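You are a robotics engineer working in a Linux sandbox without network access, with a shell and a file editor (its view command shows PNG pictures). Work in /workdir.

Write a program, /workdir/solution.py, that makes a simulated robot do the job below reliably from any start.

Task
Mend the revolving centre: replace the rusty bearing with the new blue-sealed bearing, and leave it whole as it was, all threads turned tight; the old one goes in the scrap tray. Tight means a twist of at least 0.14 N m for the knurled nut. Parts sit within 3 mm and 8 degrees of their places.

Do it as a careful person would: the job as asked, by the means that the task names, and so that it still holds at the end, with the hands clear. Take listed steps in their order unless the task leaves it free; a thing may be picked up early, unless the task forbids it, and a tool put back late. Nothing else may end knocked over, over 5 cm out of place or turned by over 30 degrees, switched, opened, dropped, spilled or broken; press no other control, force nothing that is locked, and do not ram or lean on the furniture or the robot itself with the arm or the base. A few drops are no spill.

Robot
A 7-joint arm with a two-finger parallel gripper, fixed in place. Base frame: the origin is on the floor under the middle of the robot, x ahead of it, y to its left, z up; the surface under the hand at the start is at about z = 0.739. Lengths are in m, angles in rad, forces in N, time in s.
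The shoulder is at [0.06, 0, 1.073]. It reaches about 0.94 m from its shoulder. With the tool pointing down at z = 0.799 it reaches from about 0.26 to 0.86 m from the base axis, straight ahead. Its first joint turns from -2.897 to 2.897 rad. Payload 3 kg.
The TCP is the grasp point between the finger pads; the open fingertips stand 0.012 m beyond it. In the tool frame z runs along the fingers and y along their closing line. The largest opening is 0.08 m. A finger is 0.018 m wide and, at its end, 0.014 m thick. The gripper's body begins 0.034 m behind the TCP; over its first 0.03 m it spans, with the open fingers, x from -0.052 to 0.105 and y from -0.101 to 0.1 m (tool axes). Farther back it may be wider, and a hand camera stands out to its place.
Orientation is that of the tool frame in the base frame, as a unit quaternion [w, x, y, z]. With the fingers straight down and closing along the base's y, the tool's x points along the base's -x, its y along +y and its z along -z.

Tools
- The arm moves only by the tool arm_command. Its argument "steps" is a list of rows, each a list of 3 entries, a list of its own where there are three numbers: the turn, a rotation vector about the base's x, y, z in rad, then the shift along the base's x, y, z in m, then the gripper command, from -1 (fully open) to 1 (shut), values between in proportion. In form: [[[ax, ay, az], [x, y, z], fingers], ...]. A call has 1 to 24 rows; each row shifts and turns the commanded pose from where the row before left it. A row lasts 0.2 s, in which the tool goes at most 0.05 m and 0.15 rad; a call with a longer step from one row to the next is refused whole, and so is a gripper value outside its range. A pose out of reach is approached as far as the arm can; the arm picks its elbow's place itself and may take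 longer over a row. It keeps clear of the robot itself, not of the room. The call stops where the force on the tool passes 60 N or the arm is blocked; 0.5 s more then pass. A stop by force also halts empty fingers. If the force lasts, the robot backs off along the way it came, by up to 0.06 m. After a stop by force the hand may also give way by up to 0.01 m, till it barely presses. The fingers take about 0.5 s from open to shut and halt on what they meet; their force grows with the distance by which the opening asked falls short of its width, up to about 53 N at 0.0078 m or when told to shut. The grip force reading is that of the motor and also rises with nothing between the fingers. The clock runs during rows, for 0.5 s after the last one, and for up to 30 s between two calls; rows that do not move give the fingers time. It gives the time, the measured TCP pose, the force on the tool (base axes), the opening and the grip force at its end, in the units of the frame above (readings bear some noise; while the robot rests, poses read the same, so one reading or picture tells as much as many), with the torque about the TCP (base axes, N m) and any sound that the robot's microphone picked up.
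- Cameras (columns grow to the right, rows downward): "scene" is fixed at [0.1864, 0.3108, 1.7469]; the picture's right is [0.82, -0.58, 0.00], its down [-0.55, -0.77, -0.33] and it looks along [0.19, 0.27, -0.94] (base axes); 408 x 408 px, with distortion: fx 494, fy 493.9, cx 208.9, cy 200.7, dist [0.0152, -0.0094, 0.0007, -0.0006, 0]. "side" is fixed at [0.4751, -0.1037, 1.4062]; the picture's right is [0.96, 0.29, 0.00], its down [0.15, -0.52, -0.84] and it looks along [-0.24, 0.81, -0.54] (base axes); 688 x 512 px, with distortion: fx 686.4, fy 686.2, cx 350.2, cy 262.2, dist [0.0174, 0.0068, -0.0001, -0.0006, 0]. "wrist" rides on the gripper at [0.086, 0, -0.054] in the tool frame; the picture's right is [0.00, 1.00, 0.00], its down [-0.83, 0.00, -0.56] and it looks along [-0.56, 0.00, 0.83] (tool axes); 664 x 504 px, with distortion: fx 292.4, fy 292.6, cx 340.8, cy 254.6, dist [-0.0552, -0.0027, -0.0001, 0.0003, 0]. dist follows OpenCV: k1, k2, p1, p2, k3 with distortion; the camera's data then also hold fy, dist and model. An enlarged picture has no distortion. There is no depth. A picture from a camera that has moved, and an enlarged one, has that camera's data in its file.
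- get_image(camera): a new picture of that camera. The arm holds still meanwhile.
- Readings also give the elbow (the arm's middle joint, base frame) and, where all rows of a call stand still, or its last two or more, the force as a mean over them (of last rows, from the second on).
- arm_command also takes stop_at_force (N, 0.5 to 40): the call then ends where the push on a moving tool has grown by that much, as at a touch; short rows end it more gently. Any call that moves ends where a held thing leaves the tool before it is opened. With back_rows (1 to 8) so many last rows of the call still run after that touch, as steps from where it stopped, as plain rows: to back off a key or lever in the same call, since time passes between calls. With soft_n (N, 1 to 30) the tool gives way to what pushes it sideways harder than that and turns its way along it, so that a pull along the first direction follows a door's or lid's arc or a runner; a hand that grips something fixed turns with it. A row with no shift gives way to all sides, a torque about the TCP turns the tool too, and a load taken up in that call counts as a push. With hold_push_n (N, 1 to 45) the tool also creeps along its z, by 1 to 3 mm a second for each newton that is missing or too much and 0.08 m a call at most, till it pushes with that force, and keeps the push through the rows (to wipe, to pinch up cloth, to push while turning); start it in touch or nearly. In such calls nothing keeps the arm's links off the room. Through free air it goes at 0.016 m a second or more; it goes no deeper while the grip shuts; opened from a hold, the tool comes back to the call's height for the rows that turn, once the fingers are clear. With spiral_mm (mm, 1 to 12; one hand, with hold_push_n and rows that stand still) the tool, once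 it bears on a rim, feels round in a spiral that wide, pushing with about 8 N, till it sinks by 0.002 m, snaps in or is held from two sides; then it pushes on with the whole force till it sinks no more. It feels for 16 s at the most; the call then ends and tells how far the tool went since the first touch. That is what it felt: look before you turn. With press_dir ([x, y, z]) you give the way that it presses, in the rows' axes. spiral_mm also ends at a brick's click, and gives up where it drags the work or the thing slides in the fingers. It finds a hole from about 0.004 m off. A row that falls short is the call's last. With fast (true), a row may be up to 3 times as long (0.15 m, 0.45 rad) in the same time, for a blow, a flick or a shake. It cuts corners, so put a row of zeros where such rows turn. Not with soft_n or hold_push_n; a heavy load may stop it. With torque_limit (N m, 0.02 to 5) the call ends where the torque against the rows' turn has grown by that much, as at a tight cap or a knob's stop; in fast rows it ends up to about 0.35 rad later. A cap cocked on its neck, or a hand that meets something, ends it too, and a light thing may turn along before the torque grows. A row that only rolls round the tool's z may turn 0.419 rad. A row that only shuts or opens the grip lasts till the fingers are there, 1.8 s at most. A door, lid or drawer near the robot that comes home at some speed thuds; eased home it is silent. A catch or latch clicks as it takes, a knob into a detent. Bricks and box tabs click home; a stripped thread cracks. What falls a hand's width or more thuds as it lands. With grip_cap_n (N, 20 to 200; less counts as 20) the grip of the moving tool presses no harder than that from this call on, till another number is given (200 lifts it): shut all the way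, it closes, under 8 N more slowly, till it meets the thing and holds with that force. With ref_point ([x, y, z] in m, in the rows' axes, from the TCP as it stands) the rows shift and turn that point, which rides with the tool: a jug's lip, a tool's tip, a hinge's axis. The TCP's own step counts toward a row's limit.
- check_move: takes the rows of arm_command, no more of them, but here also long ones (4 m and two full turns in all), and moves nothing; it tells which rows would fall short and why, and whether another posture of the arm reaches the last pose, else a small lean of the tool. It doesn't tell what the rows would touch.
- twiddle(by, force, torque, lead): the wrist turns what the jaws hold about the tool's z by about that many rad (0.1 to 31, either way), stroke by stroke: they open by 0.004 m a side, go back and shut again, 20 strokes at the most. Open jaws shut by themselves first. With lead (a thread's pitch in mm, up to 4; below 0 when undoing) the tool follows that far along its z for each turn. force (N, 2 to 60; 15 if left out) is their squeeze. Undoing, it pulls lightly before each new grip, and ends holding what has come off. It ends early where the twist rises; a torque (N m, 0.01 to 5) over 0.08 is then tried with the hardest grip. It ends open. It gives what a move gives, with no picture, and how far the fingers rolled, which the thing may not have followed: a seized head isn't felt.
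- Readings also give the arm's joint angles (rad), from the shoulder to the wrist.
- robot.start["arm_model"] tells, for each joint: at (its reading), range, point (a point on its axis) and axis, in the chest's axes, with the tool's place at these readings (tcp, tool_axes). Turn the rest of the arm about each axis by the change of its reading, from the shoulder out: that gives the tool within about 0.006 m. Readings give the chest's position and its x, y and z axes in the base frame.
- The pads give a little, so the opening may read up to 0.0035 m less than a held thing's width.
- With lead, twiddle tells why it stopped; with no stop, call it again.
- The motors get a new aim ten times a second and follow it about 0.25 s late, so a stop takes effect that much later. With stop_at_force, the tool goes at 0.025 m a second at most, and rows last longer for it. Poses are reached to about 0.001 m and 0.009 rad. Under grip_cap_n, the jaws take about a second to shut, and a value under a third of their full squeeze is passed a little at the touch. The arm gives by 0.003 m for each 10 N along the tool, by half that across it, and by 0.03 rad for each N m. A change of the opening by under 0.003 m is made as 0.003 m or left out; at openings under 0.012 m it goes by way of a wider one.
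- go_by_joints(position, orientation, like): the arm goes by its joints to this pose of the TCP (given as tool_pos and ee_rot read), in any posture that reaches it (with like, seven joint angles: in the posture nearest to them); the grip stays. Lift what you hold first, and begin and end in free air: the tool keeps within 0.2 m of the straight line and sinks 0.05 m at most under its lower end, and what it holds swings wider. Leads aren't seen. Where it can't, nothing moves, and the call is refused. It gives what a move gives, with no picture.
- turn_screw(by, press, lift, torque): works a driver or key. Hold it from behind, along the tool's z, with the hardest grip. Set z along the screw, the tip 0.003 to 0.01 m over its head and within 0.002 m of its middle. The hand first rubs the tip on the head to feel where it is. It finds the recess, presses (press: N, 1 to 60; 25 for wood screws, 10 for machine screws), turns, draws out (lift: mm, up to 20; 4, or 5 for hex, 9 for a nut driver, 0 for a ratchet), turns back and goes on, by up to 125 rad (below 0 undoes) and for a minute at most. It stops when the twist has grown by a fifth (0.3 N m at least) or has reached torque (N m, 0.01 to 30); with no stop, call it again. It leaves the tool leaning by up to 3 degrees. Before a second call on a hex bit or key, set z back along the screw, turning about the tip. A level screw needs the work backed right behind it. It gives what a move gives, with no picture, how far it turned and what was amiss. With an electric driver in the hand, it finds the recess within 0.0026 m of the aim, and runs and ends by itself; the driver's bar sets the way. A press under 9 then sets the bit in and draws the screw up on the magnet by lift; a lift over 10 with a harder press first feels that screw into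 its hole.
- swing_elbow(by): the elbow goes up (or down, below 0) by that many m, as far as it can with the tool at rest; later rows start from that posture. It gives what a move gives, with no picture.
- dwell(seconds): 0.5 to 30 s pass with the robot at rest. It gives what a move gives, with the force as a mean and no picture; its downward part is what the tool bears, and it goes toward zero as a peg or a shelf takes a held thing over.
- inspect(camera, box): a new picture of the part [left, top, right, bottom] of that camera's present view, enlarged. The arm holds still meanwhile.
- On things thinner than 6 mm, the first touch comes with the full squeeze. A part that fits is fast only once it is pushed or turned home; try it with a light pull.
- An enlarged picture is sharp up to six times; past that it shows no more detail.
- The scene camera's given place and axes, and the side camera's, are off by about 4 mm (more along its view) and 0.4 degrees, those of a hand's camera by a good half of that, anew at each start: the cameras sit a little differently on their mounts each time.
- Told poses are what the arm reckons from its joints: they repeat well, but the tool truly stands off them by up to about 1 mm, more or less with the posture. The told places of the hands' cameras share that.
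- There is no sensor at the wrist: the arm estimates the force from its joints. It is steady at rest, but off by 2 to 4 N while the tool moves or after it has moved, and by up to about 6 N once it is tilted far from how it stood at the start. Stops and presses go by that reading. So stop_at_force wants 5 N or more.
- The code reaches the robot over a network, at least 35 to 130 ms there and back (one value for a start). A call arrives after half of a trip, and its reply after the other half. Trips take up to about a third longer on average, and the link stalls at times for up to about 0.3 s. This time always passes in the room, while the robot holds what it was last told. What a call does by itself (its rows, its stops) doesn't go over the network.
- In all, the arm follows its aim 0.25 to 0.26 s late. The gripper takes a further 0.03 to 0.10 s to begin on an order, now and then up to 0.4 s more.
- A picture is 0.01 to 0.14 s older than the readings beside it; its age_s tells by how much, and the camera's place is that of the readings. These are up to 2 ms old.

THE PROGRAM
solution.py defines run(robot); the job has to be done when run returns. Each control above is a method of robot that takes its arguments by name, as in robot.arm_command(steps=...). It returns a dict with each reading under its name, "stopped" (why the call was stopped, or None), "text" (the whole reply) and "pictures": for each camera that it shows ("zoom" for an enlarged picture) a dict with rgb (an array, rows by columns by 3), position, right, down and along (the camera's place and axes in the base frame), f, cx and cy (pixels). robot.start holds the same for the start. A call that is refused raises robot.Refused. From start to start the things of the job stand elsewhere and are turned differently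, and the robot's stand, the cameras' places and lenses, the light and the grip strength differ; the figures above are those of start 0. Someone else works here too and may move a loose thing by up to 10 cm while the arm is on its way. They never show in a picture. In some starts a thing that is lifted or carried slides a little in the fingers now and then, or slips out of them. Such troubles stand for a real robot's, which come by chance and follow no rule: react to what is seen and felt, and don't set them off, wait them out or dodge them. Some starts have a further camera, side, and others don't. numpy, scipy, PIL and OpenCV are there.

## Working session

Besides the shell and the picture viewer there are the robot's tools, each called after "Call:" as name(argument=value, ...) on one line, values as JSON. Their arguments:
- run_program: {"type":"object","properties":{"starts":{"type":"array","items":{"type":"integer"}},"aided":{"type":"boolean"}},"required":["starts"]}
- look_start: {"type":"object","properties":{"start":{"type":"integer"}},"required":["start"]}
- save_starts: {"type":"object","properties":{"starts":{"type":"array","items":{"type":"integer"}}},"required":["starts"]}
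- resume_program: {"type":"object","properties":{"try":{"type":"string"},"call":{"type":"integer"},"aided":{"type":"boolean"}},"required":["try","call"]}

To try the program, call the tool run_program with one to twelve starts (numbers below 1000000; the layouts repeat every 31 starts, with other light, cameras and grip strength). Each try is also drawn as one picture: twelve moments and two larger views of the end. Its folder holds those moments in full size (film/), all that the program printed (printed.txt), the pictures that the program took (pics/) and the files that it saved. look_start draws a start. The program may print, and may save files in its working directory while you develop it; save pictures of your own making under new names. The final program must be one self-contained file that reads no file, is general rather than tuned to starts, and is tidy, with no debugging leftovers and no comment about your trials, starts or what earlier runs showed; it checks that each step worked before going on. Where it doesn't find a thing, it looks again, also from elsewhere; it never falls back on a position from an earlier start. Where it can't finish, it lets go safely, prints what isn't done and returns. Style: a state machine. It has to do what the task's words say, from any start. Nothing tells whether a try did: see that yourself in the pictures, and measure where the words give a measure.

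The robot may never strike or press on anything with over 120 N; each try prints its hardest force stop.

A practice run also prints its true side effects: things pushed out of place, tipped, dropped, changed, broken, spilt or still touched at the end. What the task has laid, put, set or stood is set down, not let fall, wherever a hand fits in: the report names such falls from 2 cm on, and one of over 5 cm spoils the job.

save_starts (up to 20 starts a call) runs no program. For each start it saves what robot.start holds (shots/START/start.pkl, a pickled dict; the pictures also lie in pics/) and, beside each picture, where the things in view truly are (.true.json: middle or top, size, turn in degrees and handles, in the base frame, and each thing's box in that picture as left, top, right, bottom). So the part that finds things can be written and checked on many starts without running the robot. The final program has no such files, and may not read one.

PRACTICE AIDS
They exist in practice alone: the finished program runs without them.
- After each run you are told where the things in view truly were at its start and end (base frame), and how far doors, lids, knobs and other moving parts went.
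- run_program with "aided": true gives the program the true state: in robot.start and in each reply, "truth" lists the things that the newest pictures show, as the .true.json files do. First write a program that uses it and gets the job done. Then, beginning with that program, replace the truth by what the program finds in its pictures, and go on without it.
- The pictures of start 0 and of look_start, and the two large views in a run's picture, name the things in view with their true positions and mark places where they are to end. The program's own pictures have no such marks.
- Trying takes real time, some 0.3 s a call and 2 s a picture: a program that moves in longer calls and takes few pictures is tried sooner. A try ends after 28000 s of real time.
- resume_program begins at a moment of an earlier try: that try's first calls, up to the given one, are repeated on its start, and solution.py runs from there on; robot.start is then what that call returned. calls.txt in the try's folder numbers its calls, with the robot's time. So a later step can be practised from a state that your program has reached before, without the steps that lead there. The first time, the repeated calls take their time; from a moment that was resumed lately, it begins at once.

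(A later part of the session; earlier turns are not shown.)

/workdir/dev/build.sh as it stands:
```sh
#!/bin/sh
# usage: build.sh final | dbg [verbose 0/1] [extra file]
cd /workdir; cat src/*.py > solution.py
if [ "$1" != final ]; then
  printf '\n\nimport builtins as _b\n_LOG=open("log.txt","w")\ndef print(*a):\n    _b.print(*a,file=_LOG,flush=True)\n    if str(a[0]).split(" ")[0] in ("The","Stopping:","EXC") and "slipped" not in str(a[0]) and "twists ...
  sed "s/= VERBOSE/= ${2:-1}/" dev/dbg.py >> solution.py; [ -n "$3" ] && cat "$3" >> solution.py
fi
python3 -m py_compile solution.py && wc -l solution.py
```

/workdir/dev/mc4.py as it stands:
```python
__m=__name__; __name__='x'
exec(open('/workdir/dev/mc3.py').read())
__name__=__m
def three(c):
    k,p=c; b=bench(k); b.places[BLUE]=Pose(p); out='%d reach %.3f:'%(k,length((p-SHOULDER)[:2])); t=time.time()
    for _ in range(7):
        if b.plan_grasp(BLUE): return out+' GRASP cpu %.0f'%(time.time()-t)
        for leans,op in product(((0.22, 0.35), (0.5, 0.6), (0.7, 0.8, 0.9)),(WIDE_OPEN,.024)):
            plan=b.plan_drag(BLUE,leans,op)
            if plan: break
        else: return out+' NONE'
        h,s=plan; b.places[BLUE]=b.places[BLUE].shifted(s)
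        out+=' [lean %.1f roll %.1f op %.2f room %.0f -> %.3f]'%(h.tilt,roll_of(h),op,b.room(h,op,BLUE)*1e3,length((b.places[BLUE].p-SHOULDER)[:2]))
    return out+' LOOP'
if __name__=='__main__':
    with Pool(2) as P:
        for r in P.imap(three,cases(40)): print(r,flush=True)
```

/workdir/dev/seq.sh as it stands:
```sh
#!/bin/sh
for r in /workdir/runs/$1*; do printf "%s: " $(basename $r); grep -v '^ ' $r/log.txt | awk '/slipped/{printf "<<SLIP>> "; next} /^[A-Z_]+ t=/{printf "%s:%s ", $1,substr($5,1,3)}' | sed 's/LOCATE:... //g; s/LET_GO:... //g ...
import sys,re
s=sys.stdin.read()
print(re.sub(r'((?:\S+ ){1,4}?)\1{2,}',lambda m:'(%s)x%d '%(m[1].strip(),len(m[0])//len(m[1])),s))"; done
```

```bash
cd /workdir; cat dev/mkdrop.sh dev/drop.py
```

```text
#!/bin/sh
# mkdrop.sh seed prob "which"
sed "s/'SEED'/'$1'/; s/PROB/$2/g; s/WHICH/'${3:-head knurled red-sealed spacer rusty blue-sealed}'.split()/" /workdir/dev/drop.py > /tmp/drop.py; cat /workdir/dev/twist.py >> /tmp/drop.py
/workdir/dev/build.sh dbg 1 /tmp/drop.py


# ---- development: deliberate drops
import random as _rnd
_follow = Arm.follow
_D = dict(left=None, n=0, rng=None, per={})
def _follow2(s, poses, **o):
    j = _G['job']
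    if _D['rng'] is None: _D['rng'] = _rnd.Random(str(s.robot.start['tool_pos']) + 'SEED')
    st = [f.name for f in _tb.extract_stack()]
    if s.held_width and j.hold and ('travel' in st or 'pull_off' in st and 'feel' in st) and len(poses) > 3 and j.part.name.split()[0] in WHICH:
        key = (j.part.name, j.goal)
        if not _D['per'].get(key) and _D['rng'].random() < (PROB if 'move' in st else PROB * 0.2):
            _D['per'][key] = 1
            k = _D['rng'].randint(1, min(len(poses), 20) - 2); rows = []
            for i, p in enumerate(poses[:k + 3]):
                rows.append([turn_vector(p.R @ s.aim.R.T).round(6).tolist(), (p.p - s.aim.p).round(6).tolist(), 1 - 2 * float(s.jaws if i < k else s.held_width + 0.008) / WIDE_OPEN]); s.aim = p
            s.read(s.robot.arm_command(steps=rows)); s.aim = s.pose; s.held_width = None
            raise Dropped
    return _follow(s, poses, **o)
Arm.follow = _follow2
```

```bash
cd /workdir && cat dev/twist.py; sed "s/'SEED'/'r9'/; s/PROB/0.45/g; s/WHICH/'head knurled red-sealed spacer rusty blue-sealed'.split()/" dev/drop.py > /tmp/drop.py; dev/build.sh dbg 1 /tmp/drop.py
```

```text
_tight = Job.tighten
def _tight2(s):
    R = []; rd = s.arm.read
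    s.arm.read = lambda r: (rd(r), R.append((r['torque'][2], r['opening'])))
    r = _tight(s); del s.arm.read
    print('The twists', [t for t, o in R if o < 0.027], 'open', R[-1][0], s.found_tight)
    return r
Job.tighten = _tight2
1611 solution.py
```

Call:
run_program(starts=[0,3,5,8,11,14,16,17,20,22,26,29], aided=true)

```text
start 0: the program ran to its end; ended at 218 s after 196 calls; force stops 0; side effects: lc nut on the floor; picture: runs/062_start0/film.png
truly, at the start (base frame, m): blue-sealed bearing middle [0.473, 0.544, 0.745], turned 137.0 degrees; centre head middle [0.395, 0.627, 0.846], turned -53.0 degrees; scrap top [0.328, 0.523, 0.745], turned -44.0 degrees
truly, at the end (base frame, m): blue-sealed bearing middle [0.473, 0.544, 0.745], turned 137.0 degrees; bearing spacer middle [0.395, 0.628, 0.826], turned -53.0 degrees; red-sealed bearing middle [0.395, 0.627, 0.839], turned -53.0 degrees; centre head middle [0.256, 0.688, 0.779], turned -41.0 degrees; rusty bearing middle [0.395, 0.627, 0.812], turned -53.0 degrees; scrap top [0.328, 0.523, 0.745], turned -44.0 degrees; scrap tray middle [0.328, 0.523, 0.756], turned -44.0 degrees
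Stopping: the knurled nut isn't to be found

start 3: the program ran to its end; ended at 606 s after 426 calls; force stops 0; side effects: none; picture: runs/062_start3/film.png
truly, at the start (base frame, m): blue-sealed bearing middle [0.393, -0.476, 0.74], turned -43.0 degrees; centre head middle [0.625, -0.358, 0.842], turned -140.0 degrees; scrap top [0.458, -0.332, 0.74], turned -103.0 degrees
truly, at the end (base frame, m): thrust washer middle [0.625, -0.358, 0.799], turned -146.0 degrees; blue-sealed bearing middle [0.625, -0.359, 0.807], turned -21.0 degrees; centre head middle [0.625, -0.359, 0.842], turned -136.0 degrees; rusty bearing middle [0.459, -0.333, 0.746], turned -147.0 degrees; scrap top [0.458, -0.332, 0.74], turned -103.0 degrees; scrap tray middle [0.458, -0.332, 0.752], turned -103.0 degrees
The revolving centre is mended.

start 5: the program ran to its end; ended at 745 s after 508 calls; force stops 0; side effects: none; picture: runs/062_start5/film.png
truly, at the start (base frame, m): blue-sealed bearing middle [0.36, 0.683, 0.743], turned -170.0 degrees; centre head middle [0.234, 0.767, 0.845], turned -40.0 degrees; scrap top [0.489, 0.605, 0.743], turned -40.0 degrees
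truly, at the end (base frame, m): blue-sealed bearing middle [0.234, 0.767, 0.81], turned -159.0 degrees; centre head middle [0.234, 0.767, 0.845], turned -40.0 degrees; rusty bearing middle [0.49, 0.61, 0.749], turned 1.0 degrees; scrap top [0.489, 0.605, 0.743], turned -40.0 degrees; scrap tray middle [0.489, 0.605, 0.755], turned -40.0 degrees
The revolving centre is mended.

start 8: the program ran to its end; ended at 685 s after 487 calls; force stops 0; side effects: none; picture: runs/062_start8/film.png
truly, at the start (base frame, m): blue-sealed bearing middle [0.424, 0.691, 0.739], turned -31.0 degrees; centre head middle [0.335, 0.677, 0.841], turned -32.0 degrees; scrap top [0.609, 0.55, 0.739], turned -32.0 degrees
truly, at the end (base frame, m): blue-sealed bearing middle [0.335, 0.678, 0.806], turned -13.0 degrees; centre head middle [0.334, 0.678, 0.841], turned -33.0 degrees; rusty bearing middle [0.609, 0.552, 0.745], turned -55.0 degrees; scrap top [0.609, 0.55, 0.739], turned -32.0 degrees; scrap tray middle [0.609, 0.55, 0.751], turned -32.0 degrees
The revolving centre is mended.

start 11: the program ran to its end; ended at 530 s after 412 calls; force stops 0; side effects: lc nut on the floor; picture: runs/062_start11/film.png
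truly, at the start (base frame, m): blue-sealed bearing middle [0.499, 0.538, 0.749], turned 89.0 degrees; centre head middle [0.417, 0.608, 0.85], turned -53.0 degrees; scrap top [0.631, 0.394, 0.749], turned -53.0 degrees
truly, at the end (base frame, m): blue-sealed bearing middle [0.417, 0.608, 0.816], turned 54.0 degrees; bearing spacer middle [0.417, 0.609, 0.83], turned -17.0 degrees; red-sealed bearing middle [0.418, 0.609, 0.843], turned -50.0 degrees; centre head middle [0.261, 0.571, 0.783], turned -42.0 degrees; rusty bearing middle [0.631, 0.398, 0.755], turned -76.0 degrees; scrap top [0.631, 0.394, 0.749], turned -53.0 degrees; scrap tray middle [0.631, 0.394, 0.76], turned -53.0 degrees
Stopping: the knurled nut isn't to be found

start 14: the program ran to its end; ended at 704 s after 485 calls; force stops 0; side effects: none; picture: runs/062_start14/film.png
truly, at the start (base frame, m): blue-sealed bearing middle [0.42, 0.348, 0.755], turned 2.0 degrees; centre head middle [0.463, 0.552, 0.857], turned -59.0 degrees; scrap top [0.651, 0.315, 0.755], turned -59.0 degrees
truly, at the end (base frame, m): blue-sealed bearing middle [0.463, 0.553, 0.822], turned 12.0 degrees; centre head middle [0.463, 0.552, 0.857], turned 110.0 degrees; rusty bearing middle [0.651, 0.32, 0.761], turned -85.0 degrees; scrap top [0.651, 0.315, 0.755], turned -59.0 degrees; scrap tray middle [0.651, 0.315, 0.767], turned -59.0 degrees
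The revolving centre is mended.

start 16: the program ran to its end; ended at 677 s after 492 calls; force stops 0; side effects: none; picture: runs/062_start16/film.png
truly, at the start (base frame, m): blue-sealed bearing middle [0.717, -0.011, 0.752], turned 106.0 degrees; centre head middle [0.725, 0.174, 0.853], turned -102.0 degrees; scrap top [0.702, -0.128, 0.752], turned -102.0 degrees
truly, at the end (base frame, m): blue-sealed bearing middle [0.726, 0.174, 0.819], turned 64.0 degrees; centre head middle [0.725, 0.174, 0.853], turned -101.0 degrees; rusty bearing middle [0.704, -0.127, 0.758], turned -127.0 degrees; scrap top [0.702, -0.128, 0.752], turned -102.0 degrees; scrap tray middle [0.702, -0.128, 0.763], turned -102.0 degrees; centre leaflet middle [0.948, 0.005, 0.878], turned -98.0 degrees
The revolving centre is mended.

start 17: the program ran to its end; ended at 755 s after 529 calls; force stops 0; side effects: none; picture: runs/062_start17/film.png
truly, at the start (base frame, m): blue-sealed bearing middle [0.139, 0.841, 0.739], turned -137.0 degrees; centre head middle [0.107, 0.774, 0.84], turned -32.0 degrees; scrap top [0.383, 0.65, 0.739], turned -32.0 degrees
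truly, at the end (base frame, m): blue-sealed bearing middle [0.107, 0.774, 0.806], turned -127.0 degrees; centre head middle [0.107, 0.774, 0.84], turned -11.0 degrees; rusty bearing middle [0.385, 0.654, 0.745], turned -56.0 degrees; scrap top [0.383, 0.65, 0.739], turned -32.0 degrees; scrap tray middle [0.383, 0.65, 0.75], turned -32.0 degrees
The revolving centre is mended.

start 20: the program ran to its end; ended at 639 s after 450 calls; force stops 0; side effects: none; picture: runs/062_start20/film.png
truly, at the start (base frame, m): blue-sealed bearing middle [0.346, 0.624, 0.752], turned 69.0 degrees; centre head middle [0.321, 0.753, 0.853], turned -41.0 degrees; scrap top [0.574, 0.587, 0.752], turned -41.0 degrees
truly, at the end (base frame, m): blue-sealed bearing middle [0.321, 0.753, 0.819], turned 76.0 degrees; centre head middle [0.321, 0.753, 0.853], turned -41.0 degrees; rusty bearing middle [0.577, 0.589, 0.758], turned -80.0 degrees; scrap top [0.574, 0.587, 0.752], turned -41.0 degrees; scrap tray middle [0.574, 0.587, 0.763], turned -41.0 degrees
The revolving centre is mended.

start 22: the program ran to its end; ended at 686 s after 506 calls; force stops 0; side effects: none; picture: runs/062_start22/film.png
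truly, at the start (base frame, m): blue-sealed bearing middle [0.556, 0.32, 0.75], turned -159.0 degrees; centre head middle [0.587, 0.49, 0.851], turned -78.0 degrees; scrap top [0.664, 0.322, 0.75], turned -81.0 degrees
truly, at the end (base frame, m): blue-sealed bearing middle [0.588, 0.49, 0.817], turned -148.0 degrees; centre head middle [0.588, 0.49, 0.851], turned -78.0 degrees; rusty bearing middle [0.667, 0.325, 0.756], turned -93.0 degrees; scrap top [0.664, 0.322, 0.75], turned -81.0 degrees; scrap tray middle [0.664, 0.322, 0.761], turned -81.0 degrees; centre leaflet middle [0.842, 0.43, 0.877], turned -84.0 degrees
The revolving centre is mended.

start 26: the program ran to its end; ended at 737 s after 520 calls; force stops 0; side effects: none; picture: runs/062_start26/film.png
truly, at the start (base frame, m): blue-sealed bearing middle [0.348, 0.759, 0.741], turned 49.0 degrees; centre head middle [0.155, 0.794, 0.842], turned -34.0 degrees; scrap top [0.425, 0.657, 0.741], turned -34.0 degrees
truly, at the end (base frame, m): blue-sealed bearing middle [0.156, 0.794, 0.808], turned 7.0 degrees; centre head middle [0.155, 0.794, 0.842], turned -1.0 degrees; rusty bearing middle [0.428, 0.663, 0.747], turned 4.0 degrees; scrap top [0.425, 0.657, 0.741], turned -34.0 degrees; scrap tray middle [0.425, 0.657, 0.752], turned -34.0 degrees
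The revolving centre is mended.

start 29: the program ran to its end; ended at 598 s after 437 calls; force stops 0; side effects: none; picture: runs/062_start29/film.png
truly, at the start (base frame, m): blue-sealed bearing middle [0.558, 0.378, 0.744], turned 123.0 degrees; centre head middle [0.686, 0.419, 0.846], turned -79.0 degrees; scrap top [0.78, 0.131, 0.744], turned -79.0 degrees
truly, at the end (base frame, m): blue-sealed bearing middle [0.686, 0.419, 0.811], turned 120.0 degrees; centre head middle [0.686, 0.419, 0.846], turned -79.0 degrees; rusty bearing middle [0.785, 0.136, 0.75], turned -102.0 degrees; scrap top [0.78, 0.131, 0.744], turned -79.0 degrees; scrap tray middle [0.78, 0.131, 0.756], turned -79.0 degrees
The revolving centre is mended.
```

```bash
cd /workdir && dev/seq.sh 062 | cut -c1-420; grep -c "^SLIPPED" runs/062_*/log.txt | cut -d: -f2 | paste -sd+ | bc; for s in 0 11; do echo == $s; grep -B8 -A6 "^SLIPPED.*knurled" runs/062_start$s/log.txt | cut -c1-200; done; grep -h "slipped" runs/04[0-267]_*/printed.txt runs/05[0-7]_*/printed.txt | sort | uniq -c
```

```text
062_start0: -hea -knu !! S GIVE_UP:knu 
062_start11: -hea !! -knu !! -red !! -spa !! S -rus !! G:rus down G:blu offer !! +blu G:spa offer !! S +spa +red G:knu offer !! S GIVE_UP:knu 
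062_start14: -hea !! S G:hea down -knu -red -spa !! S G:spa down -rus +blu +spa G:red offer !! S +red +knu TIGHTEN:knu +hea OK
062_start16: -hea -knu !! S -red !! -spa !! -spa !! S -rus +blu G:spa offer !! +spa G:red offer !! S +red G:knu offer !! S G:knu down +knu TIGHTEN:knu G:hea offer !! S +hea OK
062_start17: -hea !! S G:hea down -knu -red !! S -red -spa !! -rus !! S G:rus down G:blu DRAG:blu G:blu DRAG:blu G:blu down !! G:blu down +blu +spa G:red offer !! +red G:knu offer !! +knu TIGHTEN:knu +hea OK
062_start20: -hea -knu -red !! S -spa -rus !! G:rus down G:blu offer !! S +blu +spa +red +knu TIGHTEN:knu +hea OK
062_start22: -hea !! S -hea -knu -red !! S G:red down -spa !! S -rus +blu G:spa offer !! S +spa +red G:knu offer !! S +knu TIGHTEN:knu +hea OK
062_start26: -hea !! S G:hea down -knu !! S -red !! S -spa G:rus pull !! -rus G:blu S G:blu down !! S +blu +spa G:red offer !! S +red +knu TIGHTEN:knu G:hea offer !! +hea OK
062_start29: -hea -knu !! S -red -spa !! S G:spa down -rus +blu +spa +red +knu TIGHTEN:knu +hea OK
062_start3: -hea -knu -red -spa -rus +blu +spa +red G:knu offer !! S +knu TIGHTEN:knu TIGHTEN:knu +hea OK
062_start5: -hea -knu !! S G:knu down -red -spa !! S G:spa down -rus !! S G:rus down +blu G:spa offer !! G:red offer !! S +red +knu TIGHTEN:knu +hea OK
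062_start8: -hea !! -knu !! -red !! S -spa !! S -rus G:blu offer !! G:blu press G:spa down G:spa offer !! S +spa +red G:knu offer !! S G:knu down +knu TIGHTEN:knu G:hea offer !! S +hea OK
== 0
     . 62 arm_com 12 t86.6 [  0.3   0.2 125. ] lag [-0.4 -0.2  0.4] F [-0.8 -0.1  0.2] Tz 0.03 o37.7 g0 j [ 1.1  0.7 -0.   1.5  0.   0.9  1.6] 
     . 63 arm_com 1 t87.5 [ -0.4  -0.6 124.8] lag [0.3 0.6 0.6] F [-1.7 -3.  -0.5] Tz 0.10 o24.8 g53 j [ 1.1  0.7 -0.   1.5  0.   0.9  1.6] 
     . 64 arm_com 12 t90.5 [ -0.   -0.3 125.2] lag [-0.1  0.3  0.2] F [-1.6  0.6  1.3] Tz 0.06 o24.8 g52 j [ 0.5  0.9  0.8  1.5 -0.7  1.  -2.6] 
     . 65 arm_com 2 t91.5 [  0.1  -0.3 128.2] lag [-0.2  0.3  0.7] F [-0.6  0.8 -3. ] Tz 0.15 o24.8 g53 j [ 0.5  0.9  0.8  1.5 -0.7  1.  -2.6] 
PULL_OFF t=92 c=65 cpu=4 knurled nut PARKED true [  0.3  -0.6 119.3] tilt 0 @92
     . 66 arm_com 2 t92.4 [  0.2  -0.2 133.9] lag [-0.3  0.2  0.5] F [-0.7  0.6 -3.3] Tz 0.12 o24.8 g53 j [ 0.5  0.9  0.8  1.5 -0.7  1.  -2.6] 
SET_DOWN t=92 c=66 cpu=4 knurled nut PARKED true [  0.3  -0.6 125.3] tilt 0 @92
     . 67 arm_com 4 t93.9 [ 39.9 -90.  124.5] lag [-0.2 -0.2  0.7] F [-0.7  1.4 -0.1] Tz 0.17 o32.6 g0 j [ 0.3  0.8  0.8  1.8 -0.7  0.9 -2.6] heard: thud
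SLIPPED t=94 c=67 cpu=4 knurled nut PARKED true [  76.3 -501.6   12.3] tilt 90 @94
The knurled nut slipped out of the fingers.
LET_GO t=94 c=67 cpu=4 knurled nut PARKED true [  76.3 -501.6   12.3] tilt 90 @94
     . 68 arm_com 1 t94.9 [ 40.2 -90.2 124.5] lag [-0.3  0.2  0. ] F [-0.6  1.2  0. ] Tz 0.18 o42.8 g0 j [ 0.3  0.8  0.8  1.8 -0.7  0.9 -2.6] heard: thud
     . 69 arm_com 2 t95.8 [ 40.  -89.8 168.5] lag [-0.1 -0.2  0. ] F [ 0.7 -0.1 -0.3] Tz 0.06 o42.8 g0 j [ 0.3  0.7  0.8  1.8 -0.6  1.  -2.6] heard: thud
LOCATE t=96 c=69 cpu=4 knurled nut PARKED true [  756.3 -1748.6  -713.7] tilt 88 @96
     . 70 arm_com 24 t101.3 [ 40.3 -90.1  82.5] lag [ 0.1  0.6 -0.5] F [-0.8  0.8  0.6] Tz 0.17 o79.6 g0 j [ 0.7  0.7  0.2  1.8 -0.2  0.7  0.1] 
== 11
     . 69 arm_com 1 t102.4 [ -0.1  -0.2 125.1] lag [ 0.1  0.2 -0.1] F [0.3 0.8 0. ] Tz -0.11 o24.6 g42 j [ 1.2  0.7 -0.2  1.5  0.2  0.9  1.5] 
     . 70 arm_com 12 t105.4 [ -0.2  -0.  125.5] lag [ 0.2  0.  -0.5] F [0.1 0.5 2.1] Tz -0.14 o24.6 g42 j [ 0.6  0.8  0.6  1.5 -0.5  1.  -2.7] 
     . 71 arm_com 2 t106.4 [ -0.2  -0.4 128.3] lag [0.2 0.4 0.2] F [ 1.5 -0.3  0.4] Tz -0.11 o24.6 g42 j [ 0.6  0.8  0.6  1.5 -0.5  1.  -2.7] 
PULL_OFF t=106 c=71 cpu=4 knurled nut PARKED true [ -0.1  -0.8 119.9] tilt 0 @106
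     . 72 arm_com 2 t107.5 [ -0.2  -0.2 135.1] lag [ 0.2  0.2 -0.1] F [0.4 0.3 0.5] Tz -0.13 o24.4 g42 j [ 0.6  0.8  0.6  1.5 -0.5  1.  -2.7] 
SET_DOWN t=108 c=72 cpu=4 knurled nut PARKED true [ -0.1  -0.8 126.9] tilt 0 @108
     . 73 arm_com 9 t110.0 [ -40.5 -160.7   99.1] lag [-0.1  0.3  0.9] F [-0.1  0.5  0.9] Tz -0.05 o24.6 g42 j [ 0.3  0.5  0.7  2.2 -0.5  0.6 -2.6] 
     . 74 arm_com 12 t113.1 [ -40.7 -160.2   40.4] lag [ 0.1 -0.2  0.9] F [1.  0.4 1. ] Tz -0.03 o32.4 g0 j [ 0.4  0.6  0.6  2.2 -0.6  0.5 -2.6] 
SLIPPED t=113 c=74 cpu=4 knurled nut PARKED true [ -35.1 -157.8    5.9] tilt 0 @113
The knurled nut slipped out of the fingers.
LET_GO t=113 c=74 cpu=4 knurled nut PARKED true [ -35.1 -157.8    5.9] tilt 0 @113
     . 75 arm_com 1 t114.1 [ -40.6 -160.1   40.6] lag [-0.1 -0.1 -0.2] F [0.6 0.6 2. ] Tz -0.13 o42.6 g0 j [ 0.4  0.6  0.6  2.2 -0.6  0.5 -2.6] 
     . 76 arm_com 2 t115.1 [ -39.9 -160.2   84.5] lag [-0.8  0.  -0.1] F [1.7 0.7 0.7] Tz -0.15 o42.6 g0 j [ 0.3  0.5  0.6  2.2 -0.5  0.6 -2.6] 
LOCATE t=115 c=76 cpu=4 knurled nut PARKED true [ -35.1 -157.8    5.9] tilt 0 @115
     . 77 arm_com 24 t120.6 [ -40.7 -160.2   47.7] lag [ 0.5  0.4 -0.7] F [ 0.  -0.6  0.8] Tz -0.17 o80.0 g0 j [ 0.9  0.5  0.   2.2 -0.   0.4  0. ] 
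--
   fit v58 fits_near_by 0.77 mid [ -34.7 -157.7    5.8] tilt 0.2 tool [-1.2 -0.6 48.4] true [ -34.8 -157.6    5.8] tilt 0 @415 cpu 0.2
GRIP t=415 c=301 cpu=32 knurled nut FITTED true [ -34.8 -157.6    5.8] tilt 0 @415
     . 302 arm_com 3 t416.4 [ -34.7 -157.8   35.4] lag [-0.1  0.1  0.9] F [0.8 0.3 2. ] Tz 0.01 o41.9 g0 j [ 1.   0.5 -0.   2.2 -0.   0.4 -0. ] 
     . 303 arm_com 5 t418.0 [ -35.  -158.    13.4] lag [0.2 0.3 0.9] F [0.6 0.3 0.8] Tz -0.05 o41.9 g0 j [ 1.   0.6 -0.   2.2 -0.   0.4 -0. ] 
     . 304 arm_com 1 t419.5 [ -34.9 -157.9   13.4] lag [0.1 0.2 0.9] F [0.9 0.5 0.8] Tz -0.05 o24.4 g42 j [ 1.   0.6 -0.   2.2 -0.   0.4 -0. ] 
   fit v59 measure_hold 0.80 mid [ -34.8 -158.     6. ] tilt 0.0 tool [-0.1  0.1 13.5] true [ -34.8 -157.6    5.8] tilt 0 @420 cpu 0.3
OFFER_UP t=420 c=305 cpu=33 knurled nut FITTED true [ -34.8 -157.6    5.8] tilt 0 @420
     . 306 arm_com 12 t423.0 [  0.4  -0.3 133. ] lag [-0.4  0.1  0.7] F [0.6 0.6 0.4] Tz -0.10 o32.4 g0 j [ 1.   0.7  0.   1.6 -0.   0.9  0. ] 
SLIPPED t=423 c=306 cpu=33 knurled nut FITTED true [-176.8 -200.6   13.8] tilt 75 @423
The knurled nut slipped out of the fingers.
LET_GO t=423 c=306 cpu=33 knurled nut FITTED true [-176.8 -200.6   13.8] tilt 75 @423
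     . 307 arm_com 1 t424.1 [  0.6  -0.6 133.1] lag [-0.2  0.3 -0.1] F [0.7 0.7 0.5] Tz -0.08 o42.3 g0 j [ 1.   0.7  0.   1.6 -0.   0.9  0. ] 
     . 308 arm_com 2 t425.1 [  0.6  -0.4 178.3] lag [-0.2  0.1 -1.3] F [0.9 0.7 1.8] Tz -0.20 o42.3 g0 j [ 1.   0.6  0.   1.5 -0.   1.   0. ] heard: thud, thud
LOCATE t=425 c=308 cpu=33 knurled nut FITTED true [-279.8 -400.6 -734.2] tilt 0 @425
     . 309 arm_com 3 t426.3 [  0.1  -0.3 148.3] lag [-0.1  0.3 -0.3] F [-0.5  0.8  0.4] Tz -0.07 o80.0 g0 j [ 1.   0.7  0.   1.6 -0.   0.9  0. ] 
      5 The blue-sealed bearing slipped out of the fingers.
     15 The head slipped out of the fingers.
      6 The knurled nut slipped out of the fingers.
     10 The red-sealed bearing slipped out of the fingers.
      2 The rusty bearing slipped out of the fingers.
      9 The spacer slipped out of the fingers.bash: bc: command not found
```

```bash
cd /workdir && cat runs/062_*/log.txt | grep -c "^SLIPPED"; dev/build.sh final && grep -n "pickle\|open(\|builtins\|truth" solution.py; awk 'length>120' solution.py; python3 -m pyflakes solution.py 2>&1 | head; cp solution.py /tmp/solution_final_f.py; rm -rf /tmp/src_v10; cp -r src /tmp/src_v10; diff /tmp/solution_final_e.py solution.py
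```

```text
58
1519 solution.py
python3.13: No module named pyflakes
258c258
<                   [(-43, -43, -260), (43, 43, -100)], [(0, -80, -145), (80, 0, -108)])
---
>                   [(-43, -43, -260), (43, 43, -100)], [(-32, -98, -139), (32, -43, -100)])
263a264,267
> # The wrist and forearm are filled by balls, whose middles lie so far behind the wrist and to its left.
> FOREARM_BALLS = np.array([(0, -30), (0, 5), (0, 40), (0, 75), (50, 80), (100, 70), (150, 40), (200, 0)]) * MM
> BALL_RADIUS = 55 * MM
> 
521,522c525,526
< def within_reach(pose):
<     """Whether the arm, elbow up, takes this pose without stretching out or straightening its wrist."""
---
> def wrist_of(pose):
>     """With the elbow up: the wrist's place, the forearm's direction, and the way from the wrist to the hand's axis."""
528a533,538
>     return SHOULDER + span, forearm, across
> 
> 
> def within_reach(pose):
>     """Whether the arm takes this pose without stretching out or straightening its wrist."""
>     wrist, forearm, across = wrist_of(pose)
530c540
<     return (0.28 < length(span) < 0.71 and -0.6 < forearm @ pose.axis < 0.93
---
>     return (0.28 < length(wrist - SHOULDER) < 0.71 and -0.6 < forearm @ pose.axis < 0.93
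656a667
> ROLLS = np.arange(ROLL_RANGE[0], ROLL_RANGE[1] + 0.3, 0.2)
722a734,738
>     def forearm_room(self, hand):
>         wrist, forearm, _ = wrist_of(hand)
>         balls = wrist + FOREARM_BALLS @ [-forearm, unit(np.cross(forearm, hand.axis))]
>         return min(self.distance(balls).min(), balls[:, 2].min() - self.table) - BALL_RADIUS
> 
724c740
<         """Clearance of the hand's body, which is known less well, or of its fingers if that is less."""
---
>         """The least clearance of the fingers, of the hand's body, which is known less well, and of the forearm."""
730c746
<         return min(fingers, above, self.distance(body, but).min() - 4 * MM)
---
>         return min(fingers, above, self.distance(body, but).min() - 4 * MM, self.forearm_room(hand))
745a762
>                     or self.forearm_room(pose) < 0
805c822
<             rolls = np.arange(ROLL_RANGE[0], ROLL_RANGE[1] + 0.3, 0.2)
---
>             rolls = ROLLS
840c857
<     def plan_drag(self, part, opening):
---
>     def plan_drag(self, part, leans, opening):
846,847c863,864
<         hooks = [hand_pose(top, roll, lean) @ Pose(edge * [np.sign(lean), side, 1])
<                  for roll, lean, side in product(np.arange(*ROLL_RANGE, 0.2), (-0.35, -0.22, 0.22, 0.35), (-1, 1))]
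---
>         hooks = [hand_pose(top, roll, way * lean) @ Pose(edge * [way, side, 1])
>                  for roll, lean, way, side in product(ROLLS, leans, (-1, 1), (-1, 1))]
908,910c925,927
<     PARKED = "take off the"
<     SCRAPPED = "lay in the scrap tray the"
<     FITTED = "fit the"
---
>     PARKED = "take off the {}"
>     SCRAPPED = "lay the {} in the scrap tray"
>     FITTED = "fit the {}"
932a950
> # The last step makes sure that the rusty bearing still lies in the tray.
1000,1001c1018,1019
<         for part, goal in dict.fromkeys(self.steps):
<             print(f"Not done: {goal.value} {part.name}.")
---
>         for part, goal in self.steps[:-1] or self.steps:
>             print(f"Not done: {goal.value.format(part.name)}.")
1113c1131
<         """Draw a part that the fingers can't get round out into the open with one fingertip."""
---
>         """Draw a part that the fingers can't get round out into the open with one fingertip; leaning adds reach."""
1115,1116c1133,1134
<         for opening in (WIDE_OPEN, 0.024):
<             plan = bench.plan_drag(part, opening)
---
>         for leans, opening in product(((0.22, 0.35), (0.5, 0.6), (0.7, 0.8, 0.9)), (WIDE_OPEN, 0.024)):
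>             plan = bench.plan_drag(part, leans, opening)
```

Call:
run_program(starts=[1158,1159,1160,1161,1162,1163,1164,1165,1166,1167,1168,1169])

```text
start 1158: the program ran to its end; ended at 569 s after 396 calls; force stops 0; side effects: none; picture: runs/063_start1158/film.png
truly, at the start (base frame, m): blue-sealed bearing middle [0.499, 0.538, 0.749], turned 89.0 degrees; centre head middle [0.418, 0.608, 0.85], turned -53.0 degrees; scrap top [0.632, 0.394, 0.749], turned -53.0 degrees
truly, at the end (base frame, m): blue-sealed bearing middle [0.418, 0.608, 0.816], turned 52.0 degrees; centre head middle [0.418, 0.608, 0.85], turned -51.0 degrees; rusty bearing middle [0.637, 0.399, 0.755], turned -78.0 degrees; scrap top [0.632, 0.394, 0.749], turned -53.0 degrees; scrap tray middle [0.632, 0.394, 0.76], turned -53.0 degrees
The revolving centre is mended.

start 1159: the program ran to its end; ended at 600 s after 420 calls; force stops 0; side effects: none; picture: runs/063_start1159/film.png
truly, at the start (base frame, m): blue-sealed bearing middle [0.255, 0.653, 0.743], turned -156.0 degrees; centre head middle [0.252, 0.762, 0.844], turned -35.0 degrees; scrap top [0.52, 0.622, 0.743], turned -35.0 degrees
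truly, at the end (base frame, m): blue-sealed bearing middle [0.252, 0.762, 0.81], turned -127.0 degrees; centre head middle [0.252, 0.762, 0.844], turned -34.0 degrees; rusty bearing middle [0.523, 0.627, 0.749], turned -57.0 degrees; scrap top [0.52, 0.622, 0.743], turned -35.0 degrees; scrap tray middle [0.52, 0.622, 0.754], turned -35.0 degrees
The head slipped out of the fingers.
The red-sealed bearing slipped out of the fingers.
The revolving centre is mended.

start 1160: the program ran to its end; ended at 609 s after 407 calls; force stops 0; side effects: none; picture: runs/063_start1160/film.png
truly, at the start (base frame, m): blue-sealed bearing middle [0.215, 0.596, 0.742], turned 13.0 degrees; centre head middle [0.054, 0.706, 0.843], turned -8.0 degrees; scrap top [0.357, 0.706, 0.742], turned -8.0 degrees
truly, at the end (base frame, m): blue-sealed bearing middle [0.054, 0.706, 0.809], turned 28.0 degrees; centre head middle [0.054, 0.707, 0.843], turned -8.0 degrees; rusty bearing middle [0.357, 0.709, 0.748], turned -31.0 degrees; scrap top [0.357, 0.706, 0.742], turned -8.0 degrees; scrap tray middle [0.357, 0.706, 0.753], turned -8.0 degrees
The revolving centre is mended.

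start 1161: the program ran to its end; ended at 578 s after 391 calls; force stops 0; side effects: none; picture: runs/063_start1161/film.png
truly, at the start (base frame, m): blue-sealed bearing middle [0.42, 0.348, 0.755], turned 2.0 degrees; centre head middle [0.463, 0.552, 0.857], turned -59.0 degrees; scrap top [0.651, 0.315, 0.755], turned -59.0 degrees
truly, at the end (base frame, m): blue-sealed bearing middle [0.463, 0.552, 0.822], turned 11.0 degrees; centre head middle [0.463, 0.552, 0.857], turned -59.0 degrees; rusty bearing middle [0.651, 0.316, 0.761], turned -85.0 degrees; scrap top [0.651, 0.315, 0.755], turned -59.0 degrees; scrap tray middle [0.651, 0.315, 0.767], turned -59.0 degrees
The revolving centre is mended.

start 1162: the program ran to its end; ended at 557 s after 390 calls; force stops 0; side effects: none; picture: runs/063_start1162/film.png
truly, at the start (base frame, m): blue-sealed bearing middle [0.215, 0.564, 0.748], turned -161.0 degrees; centre head middle [0.329, 0.716, 0.849], turned -48.0 degrees; scrap top [0.473, 0.611, 0.748], turned 94.0 degrees
truly, at the end (base frame, m): blue-sealed bearing middle [0.329, 0.716, 0.815], turned -164.0 degrees; centre head middle [0.329, 0.716, 0.849], turned -48.0 degrees; rusty bearing middle [0.475, 0.612, 0.754], turned -61.0 degrees; scrap top [0.473, 0.611, 0.748], turned 94.0 degrees; scrap tray middle [0.473, 0.611, 0.759], turned 94.0 degrees
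The revolving centre is mended.

start 1163: the program ran to its end; ended at 542 s after 384 calls; force stops 0; side effects: none; picture: runs/063_start1163/film.png
truly, at the start (base frame, m): blue-sealed bearing middle [0.717, -0.011, 0.752], turned 106.0 degrees; centre head middle [0.725, 0.174, 0.853], turned -102.0 degrees; scrap top [0.702, -0.128, 0.752], turned -102.0 degrees
truly, at the end (base frame, m): blue-sealed bearing middle [0.725, 0.174, 0.819], turned 65.0 degrees; centre head middle [0.726, 0.174, 0.853], turned -101.0 degrees; rusty bearing middle [0.705, -0.127, 0.758], turned -128.0 degrees; scrap top [0.702, -0.128, 0.752], turned -102.0 degrees; scrap tray middle [0.702, -0.128, 0.763], turned -102.0 degrees; centre leaflet middle [0.948, 0.005, 0.878], turned -98.0 degrees
The revolving centre is mended.

start 1164: the program ran to its end; ended at 610 s after 426 calls; force stops 0; side effects: none; picture: runs/063_start1164/film.png
truly, at the start (base frame, m): blue-sealed bearing middle [0.139, 0.841, 0.739], turned -137.0 degrees; centre head middle [0.107, 0.774, 0.84], turned -32.0 degrees; scrap top [0.383, 0.65, 0.739], turned -32.0 degrees; scrap tray middle [0.383, 0.65, 0.75], turned -32.0 degrees
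truly, at the end (base frame, m): blue-sealed bearing middle [0.107, 0.774, 0.806], turned -133.0 degrees; centre head middle [0.107, 0.774, 0.84], turned -33.0 degrees; rusty bearing middle [0.385, 0.653, 0.745], turned -55.0 degrees; scrap top [0.383, 0.65, 0.739], turned -32.0 degrees; scrap tray middle [0.383, 0.65, 0.75], turned -32.0 degrees
The revolving centre is mended.

start 1165: the program ran to its end; ended at 617 s after 406 calls; force stops 0; side effects: none; picture: runs/063_start1165/film.png
truly, at the start (base frame, m): blue-sealed bearing middle [0.675, 0.304, 0.738], turned 143.0 degrees; centre head middle [0.615, 0.485, 0.839], turned -77.0 degrees; scrap top [0.53, 0.273, 0.738], turned -21.0 degrees
truly, at the end (base frame, m): thrust washer middle [0.615, 0.485, 0.796], turned -77.0 degrees; blue-sealed bearing middle [0.615, 0.485, 0.805], turned 156.0 degrees; centre head middle [0.615, 0.485, 0.839], turned -79.0 degrees; rusty bearing middle [0.532, 0.273, 0.744], turned -84.0 degrees; scrap top [0.53, 0.273, 0.738], turned -21.0 degrees; scrap tray middle [0.53, 0.273, 0.749], turned -21.0 degrees; centre leaflet middle [0.82, 0.455, 0.865], turned -86.0 degrees
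The revolving centre is mended.

start 1166: the program ran to its end; ended at 550 s after 388 calls; force stops 0; side effects: none; picture: runs/063_start1166/film.png
truly, at the start (base frame, m): blue-sealed bearing middle [0.244, 0.684, 0.745], turned 8.0 degrees; centre head middle [0.18, 0.756, 0.846], turned -34.0 degrees; scrap top [0.376, 0.638, 0.745], turned 102.0 degrees
truly, at the end (base frame, m): blue-sealed bearing middle [0.18, 0.756, 0.812], turned -44.0 degrees; centre head middle [0.18, 0.756, 0.846], turned -34.0 degrees; rusty bearing middle [0.378, 0.636, 0.751], turned -57.0 degrees; scrap top [0.376, 0.638, 0.745], turned 102.0 degrees; scrap tray middle [0.376, 0.638, 0.756], turned 102.0 degrees
The revolving centre is mended.

start 1167: the program ran to its end; ended at 580 s after 396 calls; force stops 0; side effects: none; picture: runs/063_start1167/film.png
truly, at the start (base frame, m): blue-sealed bearing middle [0.346, 0.624, 0.752], turned 69.0 degrees; centre head middle [0.321, 0.753, 0.853], turned -41.0 degrees; scrap top [0.574, 0.587, 0.752], turned -41.0 degrees
truly, at the end (base frame, m): blue-sealed bearing middle [0.321, 0.753, 0.819], turned 76.0 degrees; centre head middle [0.321, 0.753, 0.853], turned -36.0 degrees; rusty bearing middle [0.575, 0.587, 0.758], turned -63.0 degrees; scrap top [0.574, 0.587, 0.752], turned -41.0 degrees; scrap tray middle [0.574, 0.587, 0.763], turned -41.0 degrees
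The revolving centre is mended.

start 1168: the program ran to its end; ended at 580 s after 381 calls; force stops 0; side effects: none; picture: runs/063_start1168/film.png
truly, at the start (base frame, m): blue-sealed bearing middle [0.419, 0.67, 0.742], turned -98.0 degrees; centre head middle [0.302, 0.757, 0.843], turned -44.0 degrees; scrap top [0.545, 0.577, 0.742], turned -44.0 degrees; scrap tray middle [0.545, 0.577, 0.753], turned -44.0 degrees
truly, at the end (base frame, m): blue-sealed bearing middle [0.302, 0.757, 0.809], turned -87.0 degrees; centre head middle [0.302, 0.757, 0.843], turned -52.0 degrees; rusty bearing middle [0.548, 0.578, 0.748], turned -79.0 degrees; scrap top [0.546, 0.578, 0.742], turned -44.0 degrees; scrap tray middle [0.546, 0.578, 0.753], turned -44.0 degrees
The head slipped out of the fingers.
The revolving centre is mended.

start 1169: the program ran to its end; ended at 562 s after 394 calls; force stops 0; side effects: none; picture: runs/063_start1169/film.png
truly, at the start (base frame, m): blue-sealed bearing middle [0.556, 0.32, 0.75], turned -159.0 degrees; centre head middle [0.587, 0.49, 0.851], turned -78.0 degrees; scrap top [0.664, 0.322, 0.75], turned -81.0 degrees
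truly, at the end (base frame, m): thrust washer middle [0.587, 0.49, 0.808], turned -78.0 degrees; blue-sealed bearing middle [0.588, 0.49, 0.817], turned -148.0 degrees; centre head middle [0.587, 0.49, 0.851], turned -79.0 degrees; rusty bearing middle [0.666, 0.321, 0.756], turned -92.0 degrees; scrap top [0.664, 0.322, 0.75], turned -81.0 degrees; scrap tray middle [0.664, 0.322, 0.761], turned -81.0 degrees; centre leaflet middle [0.842, 0.43, 0.877], turned -84.0 degrees
The revolving centre is mended.
```

Call:
run_program(starts=[1170,1171,1172,1173,1174,1175,1176,1177,1178,1179,1180,1181])

```text
start 1170: the program ran to its end; ended at 590 s after 396 calls; force stops 0; side effects: none; picture: runs/064_start1170/film.png
truly, at the start (base frame, m): blue-sealed bearing middle [0.207, 0.521, 0.753], turned 163.0 degrees; centre head middle [0.233, 0.732, 0.855], turned -32.0 degrees; scrap top [0.39, 0.698, 0.753], turned 41.0 degrees
truly, at the end (base frame, m): blue-sealed bearing middle [0.233, 0.732, 0.82], turned 165.0 degrees; centre head middle [0.233, 0.732, 0.855], turned -37.0 degrees; rusty bearing middle [0.395, 0.701, 0.759], turned -15.0 degrees; scrap top [0.39, 0.698, 0.753], turned 41.0 degrees; scrap tray middle [0.39, 0.698, 0.765], turned 41.0 degrees
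The revolving centre is mended.

start 1171: the program ran to its end; ended at 583 s after 396 calls; force stops 0; side effects: none; picture: runs/064_start1171/film.png
truly, at the start (base frame, m): blue-sealed bearing middle [0.43, 0.44, 0.739], turned 108.0 degrees; centre head middle [0.432, 0.606, 0.84], turned -55.0 degrees; scrap top [0.639, 0.385, 0.739], turned -55.0 degrees
truly, at the end (base frame, m): blue-sealed bearing middle [0.432, 0.606, 0.806], turned 110.0 degrees; centre head middle [0.433, 0.606, 0.84], turned -63.0 degrees; rusty bearing middle [0.639, 0.386, 0.745], turned -79.0 degrees; scrap top [0.639, 0.385, 0.739], turned -55.0 degrees; scrap tray middle [0.639, 0.385, 0.75], turned -55.0 degrees
The red-sealed bearing slipped out of the fingers.
The revolving centre is mended.

start 1172: the program ran to its end; ended at 571 s after 401 calls; force stops 0; side effects: none; picture: runs/064_start1172/film.png
truly, at the start (base frame, m): blue-sealed bearing middle [0.384, 0.597, 0.738], turned -61.0 degrees; centre head middle [0.294, 0.662, 0.84], turned -38.0 degrees; scrap top [0.556, 0.51, 0.738], turned -38.0 degrees
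truly, at the end (base frame, m): blue-sealed bearing middle [0.294, 0.662, 0.805], turned -86.0 degrees; centre head middle [0.294, 0.662, 0.84], turned -37.0 degrees; rusty bearing middle [0.556, 0.512, 0.744], turned -63.0 degrees; scrap top [0.556, 0.51, 0.738], turned -38.0 degrees; scrap tray middle [0.556, 0.51, 0.75], turned -38.0 degrees
The revolving centre is mended.

start 1173: the program ran to its end; ended at 631 s after 415 calls; force stops 0; side effects: none; picture: runs/064_start1173/film.png
truly, at the start (base frame, m): blue-sealed bearing middle [0.348, 0.759, 0.741], turned 49.0 degrees; centre head middle [0.155, 0.794, 0.842], turned -34.0 degrees; scrap top [0.425, 0.657, 0.741], turned -34.0 degrees
truly, at the end (base frame, m): blue-sealed bearing middle [0.155, 0.794, 0.808], turned 64.0 degrees; centre head middle [0.155, 0.794, 0.842], turned -38.0 degrees; rusty bearing middle [0.427, 0.662, 0.747], turned -56.0 degrees; scrap top [0.425, 0.657, 0.741], turned -34.0 degrees; scrap tray middle [0.425, 0.657, 0.752], turned -34.0 degrees
The revolving centre is mended.

start 1174: the program ran to its end; ended at 609 s after 411 calls; force stops 0; side effects: none; picture: runs/064_start1174/film.png
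truly, at the start (base frame, m): blue-sealed bearing middle [0.597, 0.336, 0.75], turned -170.0 degrees; centre head middle [0.579, 0.547, 0.852], turned -42.0 degrees; scrap top [0.705, 0.309, 0.75], turned 50.0 degrees
truly, at the end (base frame, m): blue-sealed bearing middle [0.58, 0.547, 0.817], turned -110.0 degrees; centre head middle [0.58, 0.547, 0.852], turned -36.0 degrees; rusty bearing middle [0.709, 0.312, 0.756], turned -85.0 degrees; scrap top [0.706, 0.31, 0.75], turned 50.0 degrees; scrap tray middle [0.706, 0.31, 0.762], turned 50.0 degrees
The revolving centre is mended.

start 1175: the program ran to its end; ended at 599 s after 401 calls; force stops 0; side effects: none; picture: runs/064_start1175/film.png
truly, at the start (base frame, m): blue-sealed bearing middle [0.534, 0.397, 0.739], turned 17.0 degrees; centre head middle [0.578, 0.491, 0.84], turned -77.0 degrees; scrap top [0.684, 0.208, 0.739], turned -77.0 degrees
truly, at the end (base frame, m): blue-sealed bearing middle [0.578, 0.491, 0.806], turned 25.0 degrees; centre head middle [0.578, 0.491, 0.84], turned -78.0 degrees; rusty bearing middle [0.689, 0.207, 0.745], turned -102.0 degrees; scrap top [0.684, 0.208, 0.739], turned -77.0 degrees; scrap tray middle [0.684, 0.208, 0.75], turned -77.0 degrees; centre leaflet middle [0.813, 0.51, 0.866], turned -85.0 degrees
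The revolving centre is mended.

start 1176: the program ran to its end; ended at 571 s after 411 calls; force stops 0; side effects: none; picture: runs/064_start1176/film.png
truly, at the start (base frame, m): blue-sealed bearing middle [0.558, 0.378, 0.744], turned 123.0 degrees; centre head middle [0.686, 0.419, 0.846], turned -79.0 degrees; scrap top [0.78, 0.131, 0.744], turned -79.0 degrees
truly, at the end (base frame, m): blue-sealed bearing middle [0.686, 0.419, 0.811], turned 120.0 degrees; centre head middle [0.686, 0.419, 0.846], turned -79.0 degrees; rusty bearing middle [0.785, 0.13, 0.75], turned -103.0 degrees; scrap top [0.78, 0.131, 0.744], turned -79.0 degrees; scrap tray middle [0.78, 0.131, 0.756], turned -79.0 degrees
The revolving centre is mended.

start 1177: the program ran to its end; ended at 569 s after 382 calls; force stops 0; side effects: none; picture: runs/064_start1177/film.png
truly, at the start (base frame, m): blue-sealed bearing middle [0.41, 0.586, 0.741], turned 0.0 degrees; centre head middle [0.387, 0.699, 0.842], turned -42.0 degrees; scrap top [0.52, 0.649, 0.741], turned -40.0 degrees; scrap tray middle [0.52, 0.649, 0.752], turned -40.0 degrees
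truly, at the end (base frame, m): blue-sealed bearing middle [0.387, 0.699, 0.808], turned 14.0 degrees; centre head middle [0.388, 0.699, 0.842], turned -37.0 degrees; rusty bearing middle [0.518, 0.643, 0.747], turned -52.0 degrees; scrap top [0.521, 0.649, 0.741], turned -40.0 degrees; scrap tray middle [0.521, 0.649, 0.752], turned -40.0 degrees
The revolving centre is mended.

start 1178: the program ran to its end; ended at 587 s after 392 calls; force stops 0; side effects: none; picture: runs/064_start1178/film.png
truly, at the start (base frame, m): blue-sealed bearing middle [0.473, 0.544, 0.745], turned 137.0 degrees; centre head middle [0.395, 0.627, 0.846], turned -53.0 degrees; scrap top [0.328, 0.523, 0.745], turned -44.0 degrees; scrap tray middle [0.328, 0.523, 0.756], turned -44.0 degrees
truly, at the end (base frame, m): thrust washer middle [0.395, 0.627, 0.803], turned -78.0 degrees; blue-sealed bearing middle [0.395, 0.628, 0.812], turned 112.0 degrees; centre head middle [0.395, 0.627, 0.846], turned -53.0 degrees; rusty bearing middle [0.33, 0.521, 0.751], turned -52.0 degrees; scrap top [0.328, 0.523, 0.745], turned -44.0 degrees; scrap tray middle [0.328, 0.523, 0.756], turned -44.0 degrees
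The revolving centre is mended.

start 1179: the program ran to its end; ended at 590 s after 393 calls; force stops 0; side effects: none; picture: runs/064_start1179/film.png
truly, at the start (base frame, m): blue-sealed bearing middle [0.606, 0.299, 0.75], turned 157.0 degrees; centre head middle [0.508, 0.579, 0.851], turned -56.0 degrees; scrap top [0.588, 0.463, 0.75], turned 20.0 degrees
truly, at the end (base frame, m): blue-sealed bearing middle [0.508, 0.579, 0.817], turned 180.0 degrees; centre head middle [0.508, 0.579, 0.851], turned -55.0 degrees; rusty bearing middle [0.592, 0.462, 0.756], turned -39.0 degrees; scrap top [0.588, 0.463, 0.75], turned 20.0 degrees; scrap tray middle [0.588, 0.463, 0.761], turned 20.0 degrees; centre leaflet middle [0.739, 0.627, 0.876], turned -53.0 degrees
The revolving centre is mended.

start 1180: the program ran to its end; ended at 655 s after 437 calls; force stops 0; side effects: none; picture: runs/064_start1180/film.png
truly, at the start (base frame, m): blue-sealed bearing middle [0.499, 0.701, 0.745], turned -61.0 degrees; centre head middle [0.486, 0.581, 0.847], turned -56.0 degrees; scrap top [0.688, 0.356, 0.745], turned -56.0 degrees
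truly, at the end (base frame, m): blue-sealed bearing middle [0.486, 0.581, 0.812], turned -63.0 degrees; centre head middle [0.486, 0.582, 0.847], turned -51.0 degrees; rusty bearing middle [0.694, 0.357, 0.751], turned -80.0 degrees; scrap top [0.688, 0.356, 0.745], turned -56.0 degrees; scrap tray middle [0.688, 0.356, 0.757], turned -56.0 degrees
The revolving centre is mended.

start 1181: the program ran to its end; ended at 642 s after 435 calls; force stops 0; side effects: none; picture: runs/064_start1181/film.png
truly, at the start (base frame, m): blue-sealed bearing middle [0.393, -0.476, 0.74], turned -43.0 degrees; centre head middle [0.625, -0.358, 0.842], turned -140.0 degrees; scrap top [0.458, -0.332, 0.74], turned -103.0 degrees
truly, at the end (base frame, m): thrust washer middle [0.625, -0.359, 0.799], turned -140.0 degrees; blue-sealed bearing middle [0.625, -0.359, 0.808], turned -17.0 degrees; centre head middle [0.625, -0.358, 0.842], turned -135.0 degrees; rusty bearing middle [0.457, -0.332, 0.746], turned -148.0 degrees; scrap top [0.458, -0.332, 0.74], turned -103.0 degrees; scrap tray middle [0.458, -0.332, 0.752], turned -103.0 degrees
The red-sealed bearing slipped out of the fingers.
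The revolving centre is mended.
```

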